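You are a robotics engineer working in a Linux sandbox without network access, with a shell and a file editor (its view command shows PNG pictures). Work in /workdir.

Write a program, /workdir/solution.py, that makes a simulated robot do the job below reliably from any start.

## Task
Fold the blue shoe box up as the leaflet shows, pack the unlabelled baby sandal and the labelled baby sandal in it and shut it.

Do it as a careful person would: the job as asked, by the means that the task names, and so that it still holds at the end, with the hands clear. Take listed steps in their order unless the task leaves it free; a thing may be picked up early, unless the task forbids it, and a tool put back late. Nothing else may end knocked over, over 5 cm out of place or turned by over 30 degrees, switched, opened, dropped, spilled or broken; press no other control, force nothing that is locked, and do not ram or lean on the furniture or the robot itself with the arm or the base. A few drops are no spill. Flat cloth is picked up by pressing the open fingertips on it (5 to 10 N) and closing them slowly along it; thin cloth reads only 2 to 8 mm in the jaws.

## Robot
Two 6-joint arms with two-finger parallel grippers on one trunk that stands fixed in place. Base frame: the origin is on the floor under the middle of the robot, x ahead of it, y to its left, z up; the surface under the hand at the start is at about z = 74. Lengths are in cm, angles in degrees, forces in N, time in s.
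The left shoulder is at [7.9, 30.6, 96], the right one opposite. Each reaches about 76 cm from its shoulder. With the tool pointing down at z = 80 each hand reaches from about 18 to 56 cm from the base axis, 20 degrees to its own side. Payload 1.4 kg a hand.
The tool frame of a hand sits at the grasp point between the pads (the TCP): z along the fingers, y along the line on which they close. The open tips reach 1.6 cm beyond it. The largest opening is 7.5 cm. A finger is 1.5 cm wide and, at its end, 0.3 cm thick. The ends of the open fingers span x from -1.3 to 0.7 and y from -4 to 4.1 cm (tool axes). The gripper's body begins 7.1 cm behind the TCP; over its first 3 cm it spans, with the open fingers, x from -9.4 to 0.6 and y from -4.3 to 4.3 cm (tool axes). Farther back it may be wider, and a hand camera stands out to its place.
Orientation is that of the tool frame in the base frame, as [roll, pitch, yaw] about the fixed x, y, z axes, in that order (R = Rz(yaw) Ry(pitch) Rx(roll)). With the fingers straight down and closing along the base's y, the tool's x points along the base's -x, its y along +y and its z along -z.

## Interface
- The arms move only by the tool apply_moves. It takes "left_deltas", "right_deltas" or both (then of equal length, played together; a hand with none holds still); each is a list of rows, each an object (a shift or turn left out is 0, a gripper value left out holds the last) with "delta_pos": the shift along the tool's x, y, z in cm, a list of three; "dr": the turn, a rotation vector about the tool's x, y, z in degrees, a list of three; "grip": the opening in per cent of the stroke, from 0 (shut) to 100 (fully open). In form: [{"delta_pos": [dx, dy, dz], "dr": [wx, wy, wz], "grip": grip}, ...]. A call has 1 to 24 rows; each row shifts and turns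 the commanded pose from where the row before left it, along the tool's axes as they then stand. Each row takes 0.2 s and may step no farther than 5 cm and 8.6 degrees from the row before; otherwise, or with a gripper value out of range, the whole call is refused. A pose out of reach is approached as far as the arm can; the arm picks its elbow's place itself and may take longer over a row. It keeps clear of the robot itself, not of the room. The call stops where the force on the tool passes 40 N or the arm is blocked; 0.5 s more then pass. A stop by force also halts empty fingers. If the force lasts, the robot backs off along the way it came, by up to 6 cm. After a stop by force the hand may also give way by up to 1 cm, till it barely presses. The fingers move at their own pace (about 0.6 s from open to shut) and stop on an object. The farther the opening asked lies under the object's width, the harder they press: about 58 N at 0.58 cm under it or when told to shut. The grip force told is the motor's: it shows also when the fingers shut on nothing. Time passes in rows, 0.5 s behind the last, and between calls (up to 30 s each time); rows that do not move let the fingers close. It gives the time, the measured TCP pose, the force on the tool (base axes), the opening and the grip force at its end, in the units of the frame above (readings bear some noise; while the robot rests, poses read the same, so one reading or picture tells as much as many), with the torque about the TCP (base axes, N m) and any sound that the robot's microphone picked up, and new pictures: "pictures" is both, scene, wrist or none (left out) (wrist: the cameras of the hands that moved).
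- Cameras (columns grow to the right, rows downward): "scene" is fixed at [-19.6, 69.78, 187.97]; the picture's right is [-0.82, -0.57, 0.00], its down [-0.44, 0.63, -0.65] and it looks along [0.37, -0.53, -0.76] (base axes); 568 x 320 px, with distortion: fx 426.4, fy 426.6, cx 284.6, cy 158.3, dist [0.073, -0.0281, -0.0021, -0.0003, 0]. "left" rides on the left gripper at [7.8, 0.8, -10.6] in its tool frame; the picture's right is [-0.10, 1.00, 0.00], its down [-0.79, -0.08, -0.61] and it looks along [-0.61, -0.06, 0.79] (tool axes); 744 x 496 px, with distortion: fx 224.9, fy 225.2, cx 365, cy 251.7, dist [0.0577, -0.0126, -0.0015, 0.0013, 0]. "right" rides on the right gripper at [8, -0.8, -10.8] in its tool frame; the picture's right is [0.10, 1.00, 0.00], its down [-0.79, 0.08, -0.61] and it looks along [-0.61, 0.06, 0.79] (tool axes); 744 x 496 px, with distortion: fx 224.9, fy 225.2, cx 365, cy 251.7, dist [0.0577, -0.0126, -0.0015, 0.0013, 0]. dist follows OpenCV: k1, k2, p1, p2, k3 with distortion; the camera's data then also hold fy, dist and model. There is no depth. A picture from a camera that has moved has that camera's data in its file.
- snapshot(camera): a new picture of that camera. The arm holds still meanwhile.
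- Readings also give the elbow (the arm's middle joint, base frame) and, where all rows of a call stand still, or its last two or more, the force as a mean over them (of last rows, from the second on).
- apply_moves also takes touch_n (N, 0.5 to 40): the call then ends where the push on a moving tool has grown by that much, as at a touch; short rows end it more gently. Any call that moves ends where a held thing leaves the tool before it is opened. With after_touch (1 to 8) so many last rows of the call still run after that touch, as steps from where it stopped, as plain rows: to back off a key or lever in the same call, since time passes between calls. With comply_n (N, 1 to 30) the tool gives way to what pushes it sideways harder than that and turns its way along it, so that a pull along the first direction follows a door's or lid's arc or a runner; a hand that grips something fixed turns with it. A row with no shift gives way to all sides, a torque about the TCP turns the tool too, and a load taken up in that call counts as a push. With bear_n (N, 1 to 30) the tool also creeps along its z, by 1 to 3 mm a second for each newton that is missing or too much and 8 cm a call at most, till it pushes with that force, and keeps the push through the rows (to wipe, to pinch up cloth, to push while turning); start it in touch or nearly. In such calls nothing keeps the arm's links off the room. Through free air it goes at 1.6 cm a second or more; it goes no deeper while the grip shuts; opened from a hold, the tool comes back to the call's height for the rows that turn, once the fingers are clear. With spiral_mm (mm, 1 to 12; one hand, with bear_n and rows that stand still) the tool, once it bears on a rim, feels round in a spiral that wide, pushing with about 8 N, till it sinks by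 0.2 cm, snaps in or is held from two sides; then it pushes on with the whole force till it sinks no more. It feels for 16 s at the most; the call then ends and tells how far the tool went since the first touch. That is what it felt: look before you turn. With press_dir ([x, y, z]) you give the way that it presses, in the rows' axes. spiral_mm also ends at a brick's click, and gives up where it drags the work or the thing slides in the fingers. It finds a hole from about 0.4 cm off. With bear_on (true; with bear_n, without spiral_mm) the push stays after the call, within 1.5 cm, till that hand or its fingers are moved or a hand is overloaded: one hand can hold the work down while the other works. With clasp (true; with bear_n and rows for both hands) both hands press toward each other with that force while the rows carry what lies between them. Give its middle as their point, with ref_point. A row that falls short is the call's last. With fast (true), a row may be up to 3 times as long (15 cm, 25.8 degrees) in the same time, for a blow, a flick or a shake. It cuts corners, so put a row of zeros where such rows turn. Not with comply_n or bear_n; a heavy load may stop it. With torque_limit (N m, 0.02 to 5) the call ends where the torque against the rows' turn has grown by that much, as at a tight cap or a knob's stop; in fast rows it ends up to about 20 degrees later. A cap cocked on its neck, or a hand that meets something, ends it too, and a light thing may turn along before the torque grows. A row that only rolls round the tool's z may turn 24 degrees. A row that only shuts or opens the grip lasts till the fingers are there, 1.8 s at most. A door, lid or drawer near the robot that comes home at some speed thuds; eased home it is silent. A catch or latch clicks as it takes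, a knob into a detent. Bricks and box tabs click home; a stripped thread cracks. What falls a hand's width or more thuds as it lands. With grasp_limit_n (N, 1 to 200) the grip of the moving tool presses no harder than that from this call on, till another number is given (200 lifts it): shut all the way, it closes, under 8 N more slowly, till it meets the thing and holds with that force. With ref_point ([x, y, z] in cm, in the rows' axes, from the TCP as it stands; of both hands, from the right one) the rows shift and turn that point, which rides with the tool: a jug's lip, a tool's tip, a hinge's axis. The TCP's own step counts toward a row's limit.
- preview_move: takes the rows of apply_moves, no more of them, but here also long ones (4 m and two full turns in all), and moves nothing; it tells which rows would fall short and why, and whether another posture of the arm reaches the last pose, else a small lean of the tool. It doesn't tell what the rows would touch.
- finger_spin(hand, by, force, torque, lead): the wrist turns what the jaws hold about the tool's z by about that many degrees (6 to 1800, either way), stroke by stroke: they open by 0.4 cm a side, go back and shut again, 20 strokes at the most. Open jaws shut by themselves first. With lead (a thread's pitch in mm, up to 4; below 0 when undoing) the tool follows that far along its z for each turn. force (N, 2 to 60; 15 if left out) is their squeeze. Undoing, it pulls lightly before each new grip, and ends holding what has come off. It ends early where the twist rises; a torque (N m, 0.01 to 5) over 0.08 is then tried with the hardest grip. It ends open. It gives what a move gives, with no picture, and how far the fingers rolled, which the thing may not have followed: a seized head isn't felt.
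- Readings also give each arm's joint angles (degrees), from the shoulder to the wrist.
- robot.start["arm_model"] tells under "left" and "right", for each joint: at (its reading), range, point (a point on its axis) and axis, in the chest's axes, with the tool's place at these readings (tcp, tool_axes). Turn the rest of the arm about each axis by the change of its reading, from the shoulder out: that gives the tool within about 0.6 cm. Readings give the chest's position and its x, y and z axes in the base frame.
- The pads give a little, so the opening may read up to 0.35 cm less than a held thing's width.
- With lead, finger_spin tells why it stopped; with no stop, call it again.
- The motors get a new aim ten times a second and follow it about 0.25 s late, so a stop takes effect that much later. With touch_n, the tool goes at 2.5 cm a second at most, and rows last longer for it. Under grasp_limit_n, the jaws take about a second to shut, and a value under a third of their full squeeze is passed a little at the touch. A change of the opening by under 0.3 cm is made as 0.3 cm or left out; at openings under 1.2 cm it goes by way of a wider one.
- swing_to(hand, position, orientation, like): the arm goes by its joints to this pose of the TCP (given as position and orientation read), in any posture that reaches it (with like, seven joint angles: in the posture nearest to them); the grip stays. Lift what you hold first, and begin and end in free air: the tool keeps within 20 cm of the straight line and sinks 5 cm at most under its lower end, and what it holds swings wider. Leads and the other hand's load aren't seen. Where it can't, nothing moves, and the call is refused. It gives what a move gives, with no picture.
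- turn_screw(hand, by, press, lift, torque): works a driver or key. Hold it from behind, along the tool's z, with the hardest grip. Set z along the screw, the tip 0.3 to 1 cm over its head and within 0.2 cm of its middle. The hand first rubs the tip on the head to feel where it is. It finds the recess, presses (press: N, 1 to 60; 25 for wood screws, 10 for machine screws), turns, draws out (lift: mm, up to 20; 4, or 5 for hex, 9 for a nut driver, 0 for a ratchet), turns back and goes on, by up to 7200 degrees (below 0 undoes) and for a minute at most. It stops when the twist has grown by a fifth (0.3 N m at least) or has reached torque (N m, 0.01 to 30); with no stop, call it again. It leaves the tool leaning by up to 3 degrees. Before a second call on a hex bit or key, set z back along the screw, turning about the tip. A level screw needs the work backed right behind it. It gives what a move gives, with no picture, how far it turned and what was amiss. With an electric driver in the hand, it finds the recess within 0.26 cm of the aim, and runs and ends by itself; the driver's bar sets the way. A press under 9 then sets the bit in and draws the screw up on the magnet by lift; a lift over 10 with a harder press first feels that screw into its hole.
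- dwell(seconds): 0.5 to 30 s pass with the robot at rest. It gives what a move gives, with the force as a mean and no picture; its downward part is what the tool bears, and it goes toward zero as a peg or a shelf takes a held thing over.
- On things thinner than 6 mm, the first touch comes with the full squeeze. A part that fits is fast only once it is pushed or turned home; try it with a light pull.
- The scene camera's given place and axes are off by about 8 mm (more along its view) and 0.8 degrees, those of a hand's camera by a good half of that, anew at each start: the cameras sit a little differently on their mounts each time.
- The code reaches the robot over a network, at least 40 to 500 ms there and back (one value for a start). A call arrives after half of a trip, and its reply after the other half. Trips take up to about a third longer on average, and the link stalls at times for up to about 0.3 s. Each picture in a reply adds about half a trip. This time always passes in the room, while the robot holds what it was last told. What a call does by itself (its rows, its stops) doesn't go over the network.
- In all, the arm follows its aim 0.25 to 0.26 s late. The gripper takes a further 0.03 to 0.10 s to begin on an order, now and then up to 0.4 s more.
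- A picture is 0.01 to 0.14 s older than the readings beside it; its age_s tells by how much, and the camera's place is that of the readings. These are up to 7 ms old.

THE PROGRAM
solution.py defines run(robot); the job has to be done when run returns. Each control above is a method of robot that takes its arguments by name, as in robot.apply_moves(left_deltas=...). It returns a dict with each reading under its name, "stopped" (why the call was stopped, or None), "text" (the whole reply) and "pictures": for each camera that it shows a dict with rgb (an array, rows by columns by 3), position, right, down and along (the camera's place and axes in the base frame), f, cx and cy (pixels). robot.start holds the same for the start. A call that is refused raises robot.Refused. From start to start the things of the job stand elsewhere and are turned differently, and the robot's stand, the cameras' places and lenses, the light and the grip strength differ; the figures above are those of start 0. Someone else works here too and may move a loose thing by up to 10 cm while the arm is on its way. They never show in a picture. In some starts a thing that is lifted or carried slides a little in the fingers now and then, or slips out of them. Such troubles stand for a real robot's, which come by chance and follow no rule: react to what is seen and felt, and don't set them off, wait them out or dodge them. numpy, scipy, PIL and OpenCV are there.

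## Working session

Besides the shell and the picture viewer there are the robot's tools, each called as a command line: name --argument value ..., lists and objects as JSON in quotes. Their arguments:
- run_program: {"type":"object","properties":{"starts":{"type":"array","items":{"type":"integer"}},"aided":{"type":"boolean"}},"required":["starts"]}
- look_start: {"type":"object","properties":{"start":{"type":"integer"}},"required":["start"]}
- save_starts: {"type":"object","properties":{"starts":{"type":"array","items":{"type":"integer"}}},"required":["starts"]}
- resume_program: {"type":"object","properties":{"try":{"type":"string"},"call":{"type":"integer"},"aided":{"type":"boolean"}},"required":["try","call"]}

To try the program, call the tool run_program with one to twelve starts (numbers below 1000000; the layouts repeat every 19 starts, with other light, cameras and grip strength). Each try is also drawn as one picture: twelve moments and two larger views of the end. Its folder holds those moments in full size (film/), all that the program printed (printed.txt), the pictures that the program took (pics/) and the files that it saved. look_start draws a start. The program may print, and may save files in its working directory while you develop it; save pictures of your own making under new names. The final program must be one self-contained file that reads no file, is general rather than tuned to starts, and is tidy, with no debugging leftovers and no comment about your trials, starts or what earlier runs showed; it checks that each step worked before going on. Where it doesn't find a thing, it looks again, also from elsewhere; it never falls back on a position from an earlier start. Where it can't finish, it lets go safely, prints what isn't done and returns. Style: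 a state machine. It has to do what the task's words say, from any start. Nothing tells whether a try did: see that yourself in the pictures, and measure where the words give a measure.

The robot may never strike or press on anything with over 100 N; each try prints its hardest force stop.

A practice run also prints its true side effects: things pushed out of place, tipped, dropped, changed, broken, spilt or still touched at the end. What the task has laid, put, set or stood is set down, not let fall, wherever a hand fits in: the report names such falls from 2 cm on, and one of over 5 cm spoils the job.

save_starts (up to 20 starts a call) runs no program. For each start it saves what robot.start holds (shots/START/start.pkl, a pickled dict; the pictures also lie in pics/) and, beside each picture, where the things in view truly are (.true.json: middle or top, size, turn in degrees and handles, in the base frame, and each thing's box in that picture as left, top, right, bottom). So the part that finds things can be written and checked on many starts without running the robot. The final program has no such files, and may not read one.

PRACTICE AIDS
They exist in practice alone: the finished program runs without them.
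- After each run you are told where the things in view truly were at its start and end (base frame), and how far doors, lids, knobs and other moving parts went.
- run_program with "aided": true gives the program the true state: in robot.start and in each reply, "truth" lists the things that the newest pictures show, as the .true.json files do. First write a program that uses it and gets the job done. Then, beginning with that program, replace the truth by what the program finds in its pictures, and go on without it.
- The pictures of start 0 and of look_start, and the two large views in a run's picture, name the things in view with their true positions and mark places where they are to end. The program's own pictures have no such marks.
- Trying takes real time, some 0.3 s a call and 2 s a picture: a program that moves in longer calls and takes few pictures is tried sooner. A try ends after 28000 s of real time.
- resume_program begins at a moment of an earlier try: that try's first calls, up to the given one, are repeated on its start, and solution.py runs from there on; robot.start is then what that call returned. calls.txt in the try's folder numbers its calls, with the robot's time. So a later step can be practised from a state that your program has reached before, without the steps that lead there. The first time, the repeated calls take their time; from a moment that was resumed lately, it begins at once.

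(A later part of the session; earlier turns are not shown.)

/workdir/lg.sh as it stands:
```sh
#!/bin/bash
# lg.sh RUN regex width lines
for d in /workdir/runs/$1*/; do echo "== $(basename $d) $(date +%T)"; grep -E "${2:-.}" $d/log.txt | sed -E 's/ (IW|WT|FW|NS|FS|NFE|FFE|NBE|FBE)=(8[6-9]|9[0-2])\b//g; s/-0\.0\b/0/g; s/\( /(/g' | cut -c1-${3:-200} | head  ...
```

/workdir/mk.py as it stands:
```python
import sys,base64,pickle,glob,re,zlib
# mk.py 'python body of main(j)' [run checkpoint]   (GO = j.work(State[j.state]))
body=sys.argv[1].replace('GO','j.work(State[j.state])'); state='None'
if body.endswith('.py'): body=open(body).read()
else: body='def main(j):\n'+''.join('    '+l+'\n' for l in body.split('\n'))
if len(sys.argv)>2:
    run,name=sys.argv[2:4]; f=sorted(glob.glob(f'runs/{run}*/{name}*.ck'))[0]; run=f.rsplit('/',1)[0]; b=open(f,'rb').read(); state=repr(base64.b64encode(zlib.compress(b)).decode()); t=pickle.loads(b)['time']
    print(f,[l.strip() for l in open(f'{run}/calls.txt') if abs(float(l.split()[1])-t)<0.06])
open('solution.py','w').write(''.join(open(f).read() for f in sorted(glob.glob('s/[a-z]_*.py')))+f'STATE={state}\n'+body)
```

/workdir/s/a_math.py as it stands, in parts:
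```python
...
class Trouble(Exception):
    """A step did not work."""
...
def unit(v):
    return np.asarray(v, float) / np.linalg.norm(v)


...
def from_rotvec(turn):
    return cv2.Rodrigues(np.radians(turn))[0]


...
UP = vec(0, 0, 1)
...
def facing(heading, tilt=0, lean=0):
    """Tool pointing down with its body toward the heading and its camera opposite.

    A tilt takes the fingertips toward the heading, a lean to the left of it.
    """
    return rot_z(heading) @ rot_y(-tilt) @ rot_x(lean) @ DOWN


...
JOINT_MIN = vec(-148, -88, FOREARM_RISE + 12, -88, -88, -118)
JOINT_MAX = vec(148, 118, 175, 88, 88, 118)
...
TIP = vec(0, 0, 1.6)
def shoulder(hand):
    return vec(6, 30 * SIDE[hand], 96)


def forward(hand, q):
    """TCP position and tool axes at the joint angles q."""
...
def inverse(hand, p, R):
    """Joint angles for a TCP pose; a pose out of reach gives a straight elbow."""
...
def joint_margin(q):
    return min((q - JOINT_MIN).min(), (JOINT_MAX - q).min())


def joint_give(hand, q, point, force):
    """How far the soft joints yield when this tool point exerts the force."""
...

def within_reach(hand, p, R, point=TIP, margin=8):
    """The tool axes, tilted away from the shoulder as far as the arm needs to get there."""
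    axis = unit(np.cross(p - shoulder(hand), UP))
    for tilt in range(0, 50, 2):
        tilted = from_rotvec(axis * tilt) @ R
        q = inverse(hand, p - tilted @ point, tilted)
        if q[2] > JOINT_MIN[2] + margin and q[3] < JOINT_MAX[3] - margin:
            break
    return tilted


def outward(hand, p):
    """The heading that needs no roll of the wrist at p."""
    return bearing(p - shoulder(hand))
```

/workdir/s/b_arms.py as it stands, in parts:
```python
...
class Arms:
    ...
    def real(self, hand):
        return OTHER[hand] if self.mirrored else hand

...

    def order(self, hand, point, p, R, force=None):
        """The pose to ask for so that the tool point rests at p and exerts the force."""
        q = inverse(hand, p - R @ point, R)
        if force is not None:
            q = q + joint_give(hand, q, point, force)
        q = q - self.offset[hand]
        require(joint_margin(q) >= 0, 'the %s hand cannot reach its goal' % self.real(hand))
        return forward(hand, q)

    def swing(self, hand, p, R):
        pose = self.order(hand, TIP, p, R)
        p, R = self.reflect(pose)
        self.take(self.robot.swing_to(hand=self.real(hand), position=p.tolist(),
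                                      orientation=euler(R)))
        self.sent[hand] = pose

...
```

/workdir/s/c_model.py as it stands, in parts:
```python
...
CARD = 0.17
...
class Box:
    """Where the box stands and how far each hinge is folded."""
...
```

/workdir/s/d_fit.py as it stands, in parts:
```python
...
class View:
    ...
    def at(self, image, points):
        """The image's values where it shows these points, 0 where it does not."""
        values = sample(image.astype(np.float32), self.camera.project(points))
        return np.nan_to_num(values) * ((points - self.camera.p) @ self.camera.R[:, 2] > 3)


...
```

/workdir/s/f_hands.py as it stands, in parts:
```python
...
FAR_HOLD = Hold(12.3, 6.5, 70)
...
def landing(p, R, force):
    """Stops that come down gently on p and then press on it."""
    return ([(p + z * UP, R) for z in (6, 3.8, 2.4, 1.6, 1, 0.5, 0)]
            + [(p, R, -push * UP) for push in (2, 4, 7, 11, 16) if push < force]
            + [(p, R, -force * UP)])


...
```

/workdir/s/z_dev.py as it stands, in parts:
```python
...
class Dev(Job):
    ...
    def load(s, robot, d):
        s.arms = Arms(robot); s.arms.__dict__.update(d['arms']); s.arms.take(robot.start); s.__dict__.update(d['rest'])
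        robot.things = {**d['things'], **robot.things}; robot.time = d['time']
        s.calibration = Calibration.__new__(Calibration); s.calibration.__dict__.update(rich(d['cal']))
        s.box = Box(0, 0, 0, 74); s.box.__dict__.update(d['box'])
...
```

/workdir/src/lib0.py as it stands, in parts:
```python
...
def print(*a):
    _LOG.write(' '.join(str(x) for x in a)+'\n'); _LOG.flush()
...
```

resume_program --try "059_start15" --call 87 --aided true

```text
start 15: the program ran to its end; ended at 220 s after 14 calls; force stops 0; side effects: none; picture: runs/067_start15/film.png
truly, at the start (base frame, cm): blue shoe box middle [36.0, -11.9, 74.1], turned 2.0 degrees; unlabelled baby sandal middle [31.0, 37.4, 76.6], turned -78.0 degrees; blue shoe box inside top [36.0, -11.7, 74.2], turned 2.0 degrees; labelled baby sandal middle [30.4, -47.1, 76.6], turned 114.0 degrees; folded child t-shirt middle [35.1, 60.8, 79.1], turned -90.0 degrees; blue shoe box lid flap middle [34.5, 23.9, 74.1], turned to 0.0 degrees (shut 90.0, open 0.0); folded child t-shirt middle [35.3, 61.5, 77.1], turned -89.0 degrees; folded child t-shirt middle [34.1, 60.9, 75.0], turned -91.0 degrees; tape dispenser middle [-7.0, -73.0, 99.6], turned -160.0 degrees; blue shoe box lid middle [35.0, 12.5, 74.1], turned to -0.0 degrees (shut 90.0, open 0.0); blue shoe box left lid wing middle [24.1, 12.4, 74.1], turned to -0.0 degrees (shut 90.0, open 0.0); blue shoe box inner wall middle [36.8, -31.4, 74.1], turned to -0.0 degrees (shut 90.0, open 0.0); blue shoe box left front ear middle [24.5, -24.1, 74.1], turned to -0.0 degrees (shut 90.0, open 0.0); blue shoe box wall top middle [36.6, -27.9, 74.1], turned to -0.0 degrees (shut 90.0, open 0.0); blue shoe box right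 lid wing middle [45.8, 13.3, 74.1], turned to 0.0 degrees (shut 90.0, open 0.0); blue shoe box front wall middle [36.5, -24.3, 74.1], turned to -0.0 degrees (shut 90.0, open 0.0)
truly, at the end (base frame, cm): blue shoe box middle [39.0, -12.0, 74.1], turned 1.0 degrees; unlabelled baby sandal middle [31.0, 37.4, 76.6], turned -78.0 degrees; blue shoe box inside top [39.0, -11.8, 74.3], turned 1.0 degrees; labelled baby sandal middle [40.3, -51.4, 76.6], turned 89.0 degrees; blue shoe box right back ear middle [50.8, -0.1, 74.1], turned to 0.0 degrees (shut 90.0, open 0.0); blue shoe box right side middle [51.0, -11.8, 74.1], turned to 0.0 degrees (shut 90.0, open 0.0); blue shoe box back wall middle [38.8, 0.4, 74.1], turned to -0.0 degrees (shut 90.0, open 0.0); leaflet middle [70.5, -8.8, 87.3], turned -92.0 degrees; blue shoe box right lid wing middle [49.5, 12.9, 74.1], turned to 0.1 degrees (shut 90.0, open 0.0); blue shoe box right front ear middle [51.1, -23.5, 74.1], turned to 0.0 degrees (shut 90.0, open 0.0); blue shoe box inner wall middle [39.3, -31.6, 74.1], turned to 0.0 degrees (shut 90.0, open 0.0); blue shoe box lid middle [38.7, 12.4, 74.1], turned to 0.0 degrees (shut 90.0, open 0.0); blue shoe box front wall middle [39.2, -24.4, 74.1], turned to -0.0 degrees (shut 90.0, open 0.0); blue shoe box wall top middle [39.2, -28.0, 74.1], turned to 0.2 degrees (shut 90.0, open 0.0); blue shoe box left front ear middle [27.2, -23.9, 74.1], turned to 0.0 degrees (shut 90.0, open 0.0); blue shoe box left back ear middle [26.9, -0.4, 74.1], turned to 0.0 degrees (shut 90.0, open 0.0)
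truly, parts that move: blue shoe box lid flap turns from 90 (shut) to 0 (open) degrees: 0 at the start, 0 to 0 on the way, 0 at the end; blue shoe box lid turns from 90 (shut) to 0 (open) degrees: -0 at the start, -0 to -0 on the way, 0 at the end; blue shoe box left lid wing turns from 90 (shut) to 0 (open) degrees: -0 at the start, -0 to 0.1 on the way, 0.1 at the end; blue shoe box inner wall turns from 90 (shut) to 0 (open) degrees: -0 at the start, -0 to -0 on the way, 0 at the end; blue shoe box left front ear turns from 90 (shut) to 0 (open) degrees: -0 at the start, -0 to -0 on the way, 0 at the end; blue shoe box wall top turns from 90 (shut) to 0 (open) degrees: -0 at the start, -0 to 0.2 on the way, 0.2 at the end; blue shoe box right lid wing turns from 90 (shut) to 0 (open) degrees: 0 at the start, 0 to 0.1 on the way, 0.1 at the end; blue shoe box front wall turns from 90 (shut) to 0 (open) degrees: -0 at the start, -0 to -0 on the way, -0 at the end
folding the far side up: the left hand cannot reach its goal
folding the far side up: the left hand cannot reach its goal
```

```bash
cd /workdir && ./lg.sh 067 . 170 150
```

```text
== 067_start15 07:18:22
CHECKPOINT far_side5 192.8 
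look 1 l 197.2 152/2 e0.4  | dA  box (39.1 -11.0 2.2) err (0.1 1.0 1.2)
## TROUBLE FAR_SIDE: the left hand cannot reach its goal 197.2 (39.0 -12.0 1.0 0.0) 
   at require:23 < order:237 < follow:279 < hold:1045 < loosen_far_side:1558
CHECKPOINT far_side6 207.4 lost
look 2 r 210.6 232/0 e0.6  1.37(38.0 -12.0 0.0) 1.31(40.0 -12.0 6.0) | dA  box (39.2 -11.4 1.6) err (0.2 0.6 0.6)
look 3 l 219.3 155/2 e0.5  | dA  box (39.2 -11.0 2.1) err (0.2 1.0 1.1)
## TROUBLE FAR_SIDE: the left hand cannot reach its goal 219.3 (39.0 -12.0 1.0 0.0) 
   at require:23 < order:237 < follow:279 < hold:1045 < loosen_far_side:1558
HALT 219.3 
```

```bash
cd /workdir && cat > t16.py <<'EOF'
import glob,numpy as np,pickle,sys
exec(''.join(open(f).read() for f in sorted(glob.glob('s/[a-y]_*.py'))))
np.set_printoptions(precision=1,suppress=True)
for f in ('runs/059_start15/near_side4.ck','runs/059_start2/near_side4.ck','runs/059_start3/near_side5.ck'):
    d=pickle.load(open(f,'rb')); print(d['arms']['offset'])
d=pickle.load(open('runs/059_start15/near_side4.ck','rb')); off=d['arms']['offset']['left']
box=Box(39.2,-11,2.1,74); h=FAR_HOLD; p=box.at(h.x,h.y,CARD); R=within_reach('left',p,facing(box.yaw+h.heading))
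for s in landing(p,R,22):
    q=inverse('left',s[0]-R@TIP,R); q2=q+(joint_give('left',q,TIP,s[2]) if len(s)>2 else 0)-off; print(q2,joint_margin(q2))
EOF
python3 t16.py
```

```text
{'left': array([ 1.9,  1.2, -1. ,  3.5, -0.2,  0. ]), 'right': array([ 1.8, -1.4,  1.4, -2.1, -2.2, -1.7])}
{'left': array([ 0.5,  0.5, -1. , -1.3, -0. , -3.7]), 'right': array([ 0.1,  0.1, -0.3, -2.6, -0.3,  0. ])}
{'left': array([-0. , -0.3,  0.3,  0.7,  0.8,  4.5]), 'right': array([-0.9, -1.3,  1.6, -0.2,  1.8,  1.5])}
[-34.4  75.8  19.7  74.8  -0.3 104.6] -6.065150649885425
[-34.4  73.6  29.2  67.6  -0.3 104.6] 3.395759513982167
[-34.4  73.7  32.1  64.5  -0.3 104.6] 6.305327151805411
[-34.4  74.   33.3  63.   -0.3 104.6] 7.535726609293722
[-34.4  74.3  34.1  62.   -0.3 104.6] 8.300310513418875
[-34.4  74.6  34.6  61.1  -0.3 104.6] 8.846443759241065
[-34.4  74.9  35.1  60.3  -0.3 104.6] 9.316776812947705
[-34.4  75.7  35.5  60.7   0.2 104.6] 9.729828268852064
[-34.4  76.5  35.9  61.2   0.7 104.5] 10.14287972475643
[-34.4  77.7  36.5  61.8   1.5 104.4] 10.762456908612972
[-34.4  79.2  37.3  62.7   2.5 104.3] 11.588559820421697
[-34.4  81.2  38.4  63.8   3.8 104.2] 12.621188460182605
[-34.4  83.5  39.6  65.1   5.3 104.1] 13.860342827895689
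```

```bash
cd /workdir && python3 - <<'EOF'
p='s/b_arms.py'; s=open(p).read()
a=s.index("    def order("); b=s.index("    def swing(")
s=s[:a]+'''    def order(self, hand, point, p, R, force=None):
        """The pose to ask for so that the tool point rests at p and exerts the force.

        At the end of its reach the tool is tilted by a few degrees.
        """
        for axes in tilted(hand, p, R, 14):
            q = inverse(hand, p - axes @ point, axes)
            if force is not None:
                q = q + joint_give(hand, q, point, force)
            if joint_margin(q - self.offset[hand]) >= 0.5:
                return forward(hand, q - self.offset[hand])
        raise Trouble('the %s hand cannot reach its goal' % self.real(hand))

'''+s[b:]
open(p,'w').write(s)
p='s/a_math.py'; s=open(p).read()
a=s.index("def within_reach("); b=s.index("def outward(")
s=s[:a]+'''def tilted(hand, p, R, most):
    """Tool axes at p that tilt the fingers farther and farther away from the shoulder."""
    axis = unit(np.cross(p - shoulder(hand), UP))
    return (from_rotvec(axis * tilt) @ R for tilt in range(0, most + 1, 2))


def within_reach(hand, p, R, margin=8):
    """The tool axes, tilted as far as the arm needs to get the fingertips to p."""
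    for axes in tilted(hand, p, R, 48):
        q = inverse(hand, p - axes @ TIP, axes)
        if q[2] > JOINT_MIN[2] + margin and q[3] < JOINT_MAX[3] - margin:
            break
    return axes


'''+s[b:]
open(p,'w').write(s)
EOF
grep -n "within_reach" s/*.py | grep -v "def " | cut -c1-150 | grep -i "point\|TIP" ; python3 mk.py 'j.limit=2; j.work(State.FAR_SIDE)' 059_start15 near_side4 && python3 dry.py 15 2>&1 | cut -c1-190 | grep -v card
```

```text
s/b_arms.py:135:                lifted = within_reach(hand, tip, pose[1], margin=2)
runs/059_start15/near_side4.ck ['87 192.8 s apply_moves']
hold:1053 < fold_side:1594 < far_side:1607 | command body 17.5
   set down unlabelled baby sandal [41.  -5.6 76.1]
   set down labelled baby sandal [ 37.5 -11.6  76.1]
The sandals are packed and the box is shut.
dry ok 233 calls 648 s
```

resume_program --try "059_start15" --call 87 --aided true

```text
start 15: the program ran to its end; ended at 638 s after 162 calls; force stops 0; side effects: bx box is still touched; picture: runs/068_start15/film.png
truly, at the start (base frame, cm): blue shoe box middle [36.0, -11.9, 74.1], turned 2.0 degrees; unlabelled baby sandal middle [31.0, 37.4, 76.6], turned -78.0 degrees; blue shoe box inside top [36.0, -11.7, 74.2], turned 2.0 degrees; labelled baby sandal middle [30.4, -47.1, 76.6], turned 114.0 degrees; folded child t-shirt middle [35.1, 60.8, 79.1], turned -90.0 degrees; blue shoe box lid flap middle [34.5, 23.9, 74.1], turned to 0.0 degrees (shut 90.0, open 0.0); folded child t-shirt middle [35.3, 61.5, 77.1], turned -89.0 degrees; folded child t-shirt middle [34.1, 60.9, 75.0], turned -91.0 degrees; tape dispenser middle [-7.0, -73.0, 99.6], turned -160.0 degrees; blue shoe box lid middle [35.0, 12.5, 74.1], turned to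 -0.0 degrees (shut 90.0, open 0.0); blue shoe box left lid wing middle [24.1, 12.4, 74.1], turned to -0.0 degrees (shut 90.0, open 0.0); blue shoe box inner wall middle [36.8, -31.4, 74.1], turned to -0.0 degrees (shut 90.0, open 0.0); blue shoe box left front ear middle [24.5, -24.1, 74.1], turned to -0.0 degrees (shut 90.0, open 0.0); blue shoe box wall top middle [36.6, -27.9, 74.1], turned to -0.0 degrees (shut 90.0, open 0.0); blue shoe box right lid wing middle [45.8, 13.3, 74.1], turned to 0.0 degrees (shut 90.0, open 0.0); blue shoe box front wall middle [36.5, -24.3, 74.1], turned to -0.0 degrees (shut 90.0, open 0.0)
truly, at the end (base frame, cm): blue shoe box middle [38.3, -13.9, 74.1], turned -3.0 degrees; unlabelled baby sandal middle [31.0, 37.4, 76.6], turned -78.0 degrees; blue shoe box inside top [38.3, -13.7, 74.2], turned -3.0 degrees; labelled baby sandal middle [40.3, -51.4, 76.6], turned 89.0 degrees; blue shoe box back wall middle [38.9, -1.5, 74.2], turned to 0.9 degrees (shut 90.0, open 0.0); blue shoe box right back ear middle [44.6, -5.3, 77.6], turned to 87.5 degrees (shut 90.0, open 0.0); blue shoe box left side middle [29.3, -13.4, 77.4], turned to 84.3 degrees (shut 90.0, open 0.0); blue shoe box right side middle [47.1, -14.4, 77.5], turned to 86.3 degrees (shut 90.0, open 0.0); blue shoe box wall top middle [37.6, -27.2, 79.5], turned to 27.4 degrees (shut 90.0, open 0.0); blue shoe box inner wall middle [37.7, -25.0, 82.1], turned to 57.4 degrees (shut 90.0, open 0.0); blue shoe box front wall middle [37.7, -25.1, 76.7], turned to 50.2 degrees (shut 90.0, open 0.0); blue shoe box left front ear middle [31.8, -22.5, 77.7], turned to 86.8 degrees (shut 90.0, open 0.0); blue shoe box right front ear middle [43.7, -23.2, 77.6], turned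 to 84.5 degrees (shut 90.0, open 0.0); blue shoe box lid middle [39.6, 10.4, 74.2], turned to -1.2 degrees (shut 90.0, open 0.0); blue shoe box left lid wing middle [28.8, 11.4, 74.2], turned to 1.1 degrees (shut 90.0, open 0.0); blue shoe box right lid wing middle [50.5, 10.3, 74.2], turned to 0.9 degrees (shut 90.0, open 0.0)
truly, parts that move: blue shoe box lid flap turns from 90 (shut) to 0 (open) degrees: 0 at the start, 0 to 0.4 on the way, 0.2 at the end; blue shoe box lid turns from 90 (shut) to 0 (open) degrees: -0 at the start, -1.6 to 6.6 on the way, -1.2 at the end; blue shoe box left lid wing turns from 90 (shut) to 0 (open) degrees: -0 at the start, -0 to 5.5 on the way, 1.1 at the end; blue shoe box inner wall turns from 90 (shut) to 0 (open) degrees: -0 at the start, -3.4 to 105.4 on the way, 57.4 at the end; blue shoe box left front ear turns from 90 (shut) to 0 (open) degrees: -0 at the start, -9.6 to 145.9 on the way, 86.8 at the end; blue shoe box wall top turns from 90 (shut) to 0 (open) degrees: -0 at the start, -0 to 54.7 on the way, 27.4 at the end; blue shoe box right lid wing turns from 90 (shut) to 0 (open) degrees: 0 at the start, 0 to 3 on the way, 0.9 at the end; blue shoe box front wall turns from 90 (shut) to 0 (open) degrees: -0 at the start, -2 to 90.9 on the way, 50.2 at the end
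folding and locking the front wall: a move ended early: stopped in row 2 (right hand): the held thing left the tool; the commanded pose is now the measured one
folding and locking the front wall: the box is not where it was
```

```bash
cd /workdir && ./lg.sh 068 . 170 150
```

```text
== 068_start15 07:34:54
CHECKPOINT far_side5 192.8 
look 1 l 197.2 154/2 e0.4  | dA  box (39.1 -11.0 2.1) err (0.1 1.0 1.1)
## held 201.5 l (11.5 6.8 -0.6) lag (-5.3 6.1 -8.9) w 0.0 (39.0 -12.0 1.0 0.0) 
look 2 r 205.2 149/4 e0.3  | dA  box (39.0 -11.0 1.9) err (0 1.0 0.9)
## pushed 0.08 212.9 r (-15.3 -3.4 0.0) lag (5.7 2.5 -0.6) w 0.0 (39.0 -12.0 1.0 0.0) 
## pried 215.1 r (-14.8 -3.5 4.6) lag (4.9 1.9 -0.4) w 0.0 (39.2 -12.0 1.0 9.0) NS=7 BW=3 FS=9
## pried 217.3 r (-12.1 -3.5 11.9) lag (4.2 1.4 -1.7) w 0.0 (40.0 -12.0 1.0 26.0) L=3 FWi=3 NS=11 BW=8 FS=26
CHECKPOINT ajar_far6 241.3 
look 3 l 244.9 192/3 e0.6  | dA  box (39.5 -11.6 1.9) err (0.3 0.4 0.9)
## held 249.1 l (-3.7 7.6 -0.4) lag (-5.2 8.0 -6.5) w 0.0 (39.2 -12.0 1.0 0.0) FS=8
look 4 r 252.9 170/10 e0.4  FS=6 | dA  box (39.2 -11.2 2.0) err (0.0 0.8 1.0)
## half 261.6 r (13.1 -4.3 3.7) lag (-5.2 -0.2 -1.1) w 7.5 (39.1 -12.0 0.0 0.0) FS=42
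## creased 275.7 r (4.4 -4.2 2.5) lag (-6.4 -1.3 -2.7) w 3.0 (39.0 -12.1 0.0 0.0) FFE=-28 FS=148 FBE=-28
look 5 r 279.9 228/30 e0.6  | dA FFE=13 FBE=13 box (39.3 -11.1 1.4) err (0.3 1.0 1.4)
CHECKPOINT near_side7 290.0 
look 6 r 293.7 248/21 e0.7  | dA  box (38.5 -11.4 0.7) err (-0.5 0.7 0.7)
## pinched 298.4 r (9.0 -4.0 4.3) lag (-0.2 0 -0.2) w 0.16 (38.7 -11.9 -1.0 0.0) FFE=-13 FBE=-13
look 7 l 305.1 133/13 e0.6  | dA  box (43.1 -12.5 0.4) err (0.2 0.2 1.4)
## held 309.4 l (-11.3 4.2 0.1) lag (-5.0 7.4 -6.5) w 0.0 (42.9 -12.7 -1.0 0.0) FFE=-13 FBE=-13
## bent 323.7 r (2.6 -3.7 15.7) lag (-0.1 -0.3 0.7) w 0.16 (40.6 -12.7 -1.0 43.0) L=7 NW=6 FFE=-13 NS=43 BW=16 FS=61 FBE=-13
CHECKPOINT ajar_near8 343.6 
look 8 l 347.6 155/11 e0.6  | dA  box (40.6 -12.6 0.4) err (0.3 0.4 1.4)
## held 351.8 l (0.7 6.8 -0.3) lag (-6.2 8.2 -8.1) w 0.0 (40.3 -13.0 -1.0 0.0) FFE=-13 NS=9 FBE=-13
look 9 r 355.6 132/8 e0.3  NS=6 | dA  box (40.4 -12.0 0.3) err (0.1 1.0 1.3)
## half 364.4 r (-13.5 -3.9 3.0) lag (5.4 1.0 1.0) w 7.5 (40.5 -12.9 0.0 0.0) FFE=-12 NS=37 FBE=-12
## creased 378.6 r (-4.8 -3.9 2.5) lag (1.8 -0.4 -0.7) w 3.04 (40.9 -12.9 1.0 0.0) NFE=-10 FFE=-12 NS=141 FBE=-12 NBE=-10
look 10 r 382.5 236/2 e0.5  NS=84 | dA  box (40.8 -11.0 2.1) err (-0.1 1.9 1.1)
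CHECKPOINT ears9 392.9 
look 11 l 395.1 139/9 e0.6  | dA NFE=-10 NBE=-10 box (40.7 -12.0 1.9) err (-0.2 0.9 0.9)
## held 399.1 l (0 35.2 -0.2) lag (-0.9 0.4 -2.1) w 0.0 (40.9 -12.9 1.0 0.0) FFE=-12 NS=84 FBE=-12
look 12 r 402.6 155/7 e0.6  | dA NFE=-10 NBE=-10 box (41.1 -12.0 2.0) err (0.2 0.9 1.0)
## pinched 406.9 r (-8.0 -12.3 4.5) lag (0.2 -0.1 -0.1) w 0.16 (41.0 -12.9 1.0 0.0) NFE=14 FFE=-12 FBE=-12
## bent 423.2 r (-6.9 -6.3 4.8) lag (0.2 0.6 -0.3) w 0.16 (41.0 -12.9 1.0 1.0) NFE=146 FFE=-12 FBE=-12
look 13 r 431.8 203/25 e0.7  | dA NBE=-10 box (41.2 -12.5 2.2) err (0.2 0.4 1.2)
## pinched 436.0 r (7.8 -12.3 4.0) lag (0.0 -0.1 0.4) w 0.16 (41.1 -12.9 1.0 0.0) FFE=15 NS=84 FBE=-12
## bent 452.3 r (5.6 -5.8 4.1) lag (1.1 0.2 0.3) w 0.18 (40.3 -12.9 0.0 0.0) FFE=137 NS=84 FS=84 FBE=-12
look 14 r 461.2 152/8 e0.5  | dA FFE=8 NS=4 FS=5 NBE=-10 box (40.5 -12.2 1.2) err (0.2 0.7 1.2)
## pinched 465.4 r (6.7 12.0 3.9) lag (0.3 0.3 0.2) w 0.24 (39.1 -13.1 -2.0 0.0) FFE=81 NS=84 FBE=16
## bent 482.0 r (6.0 5.3 4.3) lag (0.7 0.3 0.1) w 0.16 (39.1 -13.1 -2.0 3.0) FW=-2 FFE=81 NS=83 FS=85 FBE=148
look 15 r 490.5 167/7 e1.0  | dA FFE=8 NS=5 NBE=-10 box (38.4 -12.3 -1.9) err (-0.8 0.8 0.1)
## pinched 494.7 r (-7.7 12.6 4.6) lag (-0.1 -0.2 -0.2) w 0.16 (38.3 -13.1 -3.0 0.0) FFE=81 FS=85 NBE=15
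## bent 511.0 r (-6.6 5.1 4.5) lag (-0.1 0.6 -0.1) w 0.16 (38.3 -13.1 -3.0 3.0) FFE=81 BW=3 FS=85 NBE=147
look 16 r 518.4 249/11 e0.6  NFE=85 FFE=80 | dA NBE=5 box (38.4 -12.3 -2.1) err (0.1 0.8 0.9)
CHECKPOINT front10 526.3 
look 17 l 530.6 216/29 e0.6  | dA NBE=5 box (38.5 -12.7 -1.8) err (0.2 0.4 1.2)
## held 534.9 l (-1.0 4.9 -0.1) lag (-6.3 7.9 -7.5) w 0.0 (38.3 -13.1 -3.0 0.0) FFE=81 NS=84 FS=85
look 18 r 538.7 77/0 e0.7  | dA NBE=5 box (38.2 -12.5 -1.9) err (-0.1 0.6 1.1)
## pushed 0.20 546.0 r (-1.2 -22.7 0) lag (-0.7 2.9 -0.5) w 0.0 (38.3 -13.1 -3.0 0.0) FFE=81 NS=84 FS=85
## pried 548.2 r (-1.3 -22.3 2.4) lag (0 2.6 0.1) w 0.0 (38.3 -13.1 -3.0 0.0) IW=8 WT=8 FW=3 FFE=81 NS=84 FS=85
## pried 550.8 r (-1.3 -18.7 7.3) lag (0.1 1.1 0.2) w 0.0 (38.3 -13.1 -3.0 0.0) IW=15 WT=41 FW=10 FFE=81 NS=84 FS=85
look 19 r 566.6 80/0 e0.8  WT=15 | dA NBE=5 box (38.2 -12.5 -1.9) err (-0.1 0.6 1.1)
CHECKPOINT ajar_front11 566.6 
## lifted 574.7 r (-1.3 -16.5 9.0) lag (0.2 0.3 0.4) w 0.0 (38.3 -13.1 -3.0 0.0) IW=6 WT=35 FW=32 FFE=81 NS=84 FS=85
## roll 72 35 578.3 r (-1.3 -9.3 11.2) lag (0.2 0.2 0.3) w 5.98 (38.3 -13.1 -3.0 0.0) IW=9 WT=41 FW=68 NS=84 FS=82
## roll 87 55 581.8 r (-1.1 -4.9 10.3) lag (0.0 -0.1 -0.6) w 7.48 (38.3 -13.1 -3.0 0.0) IW=10 NFE=94 WT=42 FFE=95 NS=84 FS=82
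## roll 87 92 585.3 r (-1.1 -3.8 7.3) lag (-0.1 -0.5 -0.8) w 7.48 (38.3 -13.1 -3.0 0.0) IW=35 NFE=96 WT=52 FFE=97 NS=84 FS=84
## roll 88 128 588.9 r (-1.1 -4.3 4.2) lag (0.0 -0.3 -0.5) w 4.98 (38.3 -13.1 -3.0 0.0) IW=79 WT=46 NS=85 FS=85
CHECKPOINT rolled12 591.4 
!! STOP 592.8 stopped in row 2 (right hand): the held thing left the tool; the commanded pose is now the measured one [] lock_front:1278<front:1643
!! KEY 592.8 stopped in row 2 (right hand) the held thing left the tool; the commanded pose is now the measured one lock_front:1278
## TROUBLE FRONT: a move ended early: stopped in row 2 (right hand): the held thing left the tool; the commanded pose is now the measured one 592.8 (38.3 -13.1 -3.0 0.0) 
   at play:282 < follow:287 < lock_front:1278 < front:1643 < work:1772
CHECKPOINT front13 603.9 lost
look 20 r 607.1 270/26 e0.5  1.25(40.0 -14.0 0.0) 1.20(38.0 -14.0 -6.0) | dA IW=-57 WT=-13 FW=-50 box (38.4 -13.3 -2.2) err (0.1 0.6 0.8)
look 21 l 615.8 121/20 e0.5  | dA IW=-57 WT=-13 FW=-50 FFE=-5 NBE=5 box (38.7 -14.0 0.2) err (0.4 -0.1 3.2)
## held 620.1 l (-0.5 4.7 0.6) lag (-6.5 8.5 -8.6) w 0.0 (38.3 -13.9 -3.0 0.0) IW=57 WT=28 FW=50 FFE=84 NS=84
look 22 r 623.7 9/97 e1.7 BAD | dA IW=-57 WT=-13 FW=-50 FFE=-5 NBE=5 (38.3 -13.9 -3.0 0.0)
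## pushed 0.14 630.8 r (-1.2 -21.5 0.0) lag (-1.1 1.8 -0.6) w 0.0 (38.3 -13.9 -3.0 0.0) IW=57 WT=28 FW=50 FFE=84 NS=84
## pried 633.0 r (-1.9 -19.4 2.2) lag (0.3 -0.1 0.3) w 0.0 (38.3 -13.9 -3.0 0.0) IW=57 WT=27 FW=50 FFE=84 NS=84
look 23 r 637.3 10/92 e1.7 BAD  | dA IW=-57 WT=-27 FW=-50 FFE=-5 NBE=5 (38.3 -13.9 -3.0 0.0)
## TROUBLE FRONT: the box is not where it was 637.3 (38.3 -13.9 -3.0 0.0) IW=57 WT=27 FW=50 FFE=84 NS=84
   at require:23 < look:967 < look_at:1120 < front:1636 < work:1772
HALT 637.3 IW=57 WT=27 FW=50 FFE=84 NS=84
```

```bash
cd /workdir && grep -n "stopped" -B2 -A6 s_058/b_arms.py | head -40; grep -l "lock" runs/0[45]*/log.txt | tr '\n' ' '; grep -h "held thing" runs/0[345]*/log.txt | cut -c1-150 | head; f=$(grep -l "click" runs/0[45]*/log.txt | tail -1); echo $f; grep -n -i "roll\|lock\|click" $f | cut -c1-170 | tail -16
```

```text
104-            self.take(self.robot.apply_moves(**{k: v[i:i + 24] for k, v in rows.items()},
105-                                             **options))
106:            if self.reply['stopped'] or any('reach' in key for key in self.reply):
107-                self.sent.update({hand: self.read[hand] for hand in paths})
108-                return False
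109-        self.sent.update({hand: chain[-1] for hand, chain in poses.items()})
110-        return True
111-
112-    def follow(self, hand, stops, point=TIP, **options):
runs/051_start15/log.txt
12:!! KEY 496.3 heard click, click
13:!! TEXT 496.3 heard: click, click
```

```bash
cd /workdir && cut -c1-190 runs/051_start15/log.txt | head -30; sed -n '/^STATE=/,$p' runs/051_start15/solution.py | tail -n +2 | cut -c1-200 | head -40
```

```text
## z3.0 f1 g3.0 t0 {} 477.4 tip (-1.1 -7.9 2.8) lag (0.3 -0.2 0.1) w 2.9 (38.0 -12.6 -2.0 0.0) IW=88 NFE=90 WT=67 FW=89 FFE=90 NS=88 NBE=86 FBE=88 FS=88
## z3.5 f0 g3.0 t-20 {} 479.4 tip (-3.9 -7.7 3.4) lag (-1.5 -0.4 0.1) w 2.9 (38.0 -12.6 -2.0 0.0) IW=90 NFE=90 WT=64 FW=89 FFE=90 NS=88 NBE=86 FBE=88 FS=88
## z3.5 f0 g1.5 t-20 {} 481.7 tip (-4.2 -8.3 3.3) lag (-1.2 0.2 0.2) w 1.36 (38.0 -12.6 -2.0 0.0) IW=105 NFE=90 WT=68 FW=90 FFE=90 NS=88 NBE=86 FBE=88 FS=88
## z2.7 f0 g1.5 t-20 {} 483.2 tip (-4.4 -8.3 3.1) lag (-1.0 0.2 -0.4) w 1.36 (38.0 -12.6 -2.0 0.0) IW=106 NFE=90 WT=67 FW=90 FFE=90 NS=88 NBE=86 FBE=88 FS=88
## z2.0 f2 g1.5 t-20 {} 485.1 tip (-4.6 -8.3 2.4) lag (-0.4 0.2 -0.9) w 1.36 (38.0 -12.6 -2.0 0.0) IW=106 NFE=90 WT=68 FW=90 FFE=90 NS=88 NBE=86 FBE=88 FS=88
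## z1.7 f8 g1.5 t-20 {} 486.6 tip (-4.3 -8.3 2.2) lag (0.5 0.3 -2.4) w 1.36 (38.0 -12.6 -2.0 0.0) IW=101 NFE=90 WT=73 FW=90 FFE=90 NS=88 NBE=86 FBE=88 FS=88
## z1.7 f14 g1.5 t-20 {} 488.2 tip (-4.3 -8.3 2.1) lag (1.6 0.3 -3.7) w 1.36 (38.0 -12.6 -2.0 0.0) IW=101 NFE=90 WT=73 FW=90 FFE=90 NS=88 NBE=86 FBE=88 FS=88
## z1.7 f14 g0.0 t-20 {'grasp_limit_n': 20} 489.8 tip (-4.3 -8.5 2.1) lag (1.6 0.5 -3.7) w 1.1 (38.0 -12.6 -2.0 0.0) IW=105 NFE=90 WT=71 FW=90 FFE=90 NS=88 NBE=86 FBE=88 FS=88
## z1.7 f14 g0.0 t-20 {'grasp_limit_n': 40} 491.4 tip (-4.3 -8.6 2.1) lag (1.6 0.6 -3.6) w 0.76 (38.0 -12.6 -2.0 0.0) IW=108 NFE=90 WT=72 FW=90 FFE=90 NS=89 NBE=86 FBE=88 FS=89
## z1.7 f14 g0.0 t-20 {'grasp_limit_n': 6} 493.0 tip (-4.3 -8.6 2.0) lag (1.6 0.6 -3.6) w 0.8 (38.0 -12.6 -2.0 0.0) IW=106 NFE=90 WT=74 FW=90 FFE=90 NS=89 NBE=86 FBE=88 FS=89
## z1.7 f24 g0.0 t-20 {'grasp_limit_n': 6} 494.5 tip (-4.1 -8.6 1.8) lag (3.4 0.7 -5.5) w 0.8 (38.0 -12.6 -2.0 0.0) IW=100 NFE=90 WT=81 FW=90 FFE=90 NS=89 NBE=86 FBE=88 FS=89
!! KEY 496.3 heard click, click
!! TEXT 496.3 heard: click, click
## z1.7 f24 g2.0 t-20 {'grasp_limit_n': 200} 496.3 tip (-3.8 -8.9 1.5) lag (3.1 1.0 -5.2) w 1.96 (38.0 -12.6 -2.0 0.0) IW=90 NFE=90 WT=89 FW=90 FFE=90 NS=89 NBE=86 FBE=88 FS=89
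## z1.7 f10 g2.0 t-20 {} 497.9 tip (-4.0 -8.8 1.7) lag (0.6 0.8 -2.4) w 1.98 (38.1 -12.6 -2.0 0.0) IW=90 NFE=90 WT=90 FW=90 FFE=90 NS=89 NBE=86 FBE=88 FS=89
## z3.0 f0 g4.0 t-20 {} 499.4 tip (-5.5 -8.2 2.7) lag (0.1 0.2 0.3) w 3.98 (38.1 -12.6 -2.0 0.0) IW=90 NFE=90 WT=90 FW=90 FFE=90 NS=89 NBE=86 FBE=88 FS=89
## z9.0 f0 g4.0 t-10 {} 501.2 tip (-5.1 -7.9 8.8) lag (-0.3 -0.1 0.2) w 3.98 (38.1 -12.6 -2.0 0.0) IW=90 NFE=90 WT=90 FW=90 FFE=90 NS=89 NBE=86 FBE=88 FS=89
## end 501.2 (38.1 -12.6 -2.0 0.0) IW=90 NFE=90 WT=90 FW=90 FFE=90 NS=89 NBE=86 FBE=88 FS=89
## released 509.9 (38.1 -12.6 -2.0 0.0) IW=90 NFE=90 WT=90 FW=90 FFE=90 NS=89 NBE=86 FBE=88 FS=89
CHECKPOINT latched 509.9
look 28 r 514.1 (115, 0.55) off (-0.1 -0.5 -1.2) box (38.2 -13.0 -1.2) err (0.1 -0.4 0.8)  | dA FW=3 FS=3
## top 2 517.1 tip (0.1 -8.7 7.2) lag (-0.5 -0.3 -0.8) w 7.48 (38.1 -12.6 -2.0 0.0) IW=90 NFE=90 WT=90 FW=90 FFE=90 NS=89 NBE=86 FBE=88 FS=89
## top 6 518.7 tip (0.1 -8.8 7.2) lag (-1.1 -0.6 -1.5) w 7.48 (38.1 -12.6 -2.0 0.0) IW=90 NFE=90 WT=90 FW=90 FFE=90 NS=89 NBE=86 FBE=88 FS=89
## top 10 520.3 tip (0.0 -8.8 7.1) lag (-1.8 -1.1 -2.2) w 7.48 (38.1 -12.6 -2.0 0.0) IW=90 NFE=90 WT=90 FW=90 FFE=90 NS=89 NBE=86 FBE=88 FS=89
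## top 16 521.9 tip (-0.0 -8.7 7.1) lag (-2.8 -1.7 -3.1) w 7.48 (38.1 -12.6 -2.0 0.0) IW=90 NFE=90 WT=90 FW=90 FFE=90 NS=89 NBE=86 FBE=88 FS=89
## top 22 523.5 tip (-0.2 -8.7 6.9) lag (-3.7 -2.4 -3.9) w 7.46 (38.1 -12.6 -2.0 0.0) IW=90 NFE=90 WT=90 FW=90 FFE=90 NS=89 NBE=86 FBE=88 FS=89
## top 28 525.0 tip (-0.4 -8.9 6.6) lag (-4.7 -2.9 -4.5) w 7.46 (38.1 -12.6 -2.0 0.0) IW=90 NFE=90 WT=90 FW=90 FFE=90 NS=89 NBE=86 FBE=88 FS=89
## off 527.2 tip (0.1 -8.6 11.5) lag (-0.1 -0.2 0.3) w 7.48 (38.0 -12.6 -2.0 0.0) IW=90 NFE=90 WT=90 FW=90 FFE=90 NS=89 NBE=86 FBE=88 FS=89
look 29 l 535.8 (196, 0.92) off (-0.2 0.7 0.5) box (37.5 -12.8 -1.6) err (-0.5 -0.2 0.4)  | dA NFE=-3 WT=-2 FW=4 FFE=-3 NS=4 FS=3
CHECKPOINT front 535.8
def main(j):
    a, box, h = j.arms, j.box, 'right'
    def to(x, z, down, grip, tilt=0, ahead=1.5, **k):
        a.follow(h, [(box.at(x, -8.75, z), box.axes @ facing(0, tilt, 0), box.axes @ vec(0, ahead, -down))], grip=grip, rest=3, **k)
        j.note('z%.1f f%d g%.1f t%d %s' % (z, down, grip, tilt, k), h)
    to(-1, 3, 1, 3); to(-5.5, 3.5, 0, 3, -20); to(-5.5, 3.5, 0, 1.5, -20)
    for z, f in ((2.7, 0), (2, 2), (1.7, 8), (1.7, 14)): to(-5.5, z, f, 1.5, -20)
    to(-5.5, 1.7, 14, 0, -20, grasp_limit_n=20)
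    to(-5.5, 1.7, 14, 0, -20, grasp_limit_n=40)
    to(-5.5, 1.7, 14, 0, -20, grasp_limit_n=6)
    to(-5.5, 1.7, 24, 0, -20, grasp_limit_n=6)
    to(-5.5, 1.7, 24, 2, -20, grasp_limit_n=200)
    to(-5.5, 1.7, 10, 2, -20)
    to(-5.5, 3, 0, 4, -20); to(-5.5, 9, 0, 4, -10); j.note('end')
    j.release(); j.note('released'); j.save('latched')
    j.hover('right', 0, -8.75, 12, -90, 0, grip=7.5, rest=2); j.look('right')
    p, R = box.at(0, -8.75, 6.8), box.axes @ facing(-90)
    a.follow(h, landing(p, R, 2)[1:], rest=2); j.note('top 2', h)
    for f in (6, 10, 16, 22, 28): a.follow(h, [(p, R, -f * UP)], rest=3); j.note('top %d' % f, h)
    a.follow(h, [(p, R, -5 * UP), (p, R), (p + 2 * UP, R), (p + 5 * UP, R)], rest=2); j.note('off', h)
    j.go_home('right')
    j.hover('left', 0, 4, 13, -60, 25, grip=7.5, rest=2); j.look('left')
    j.save('front')
```

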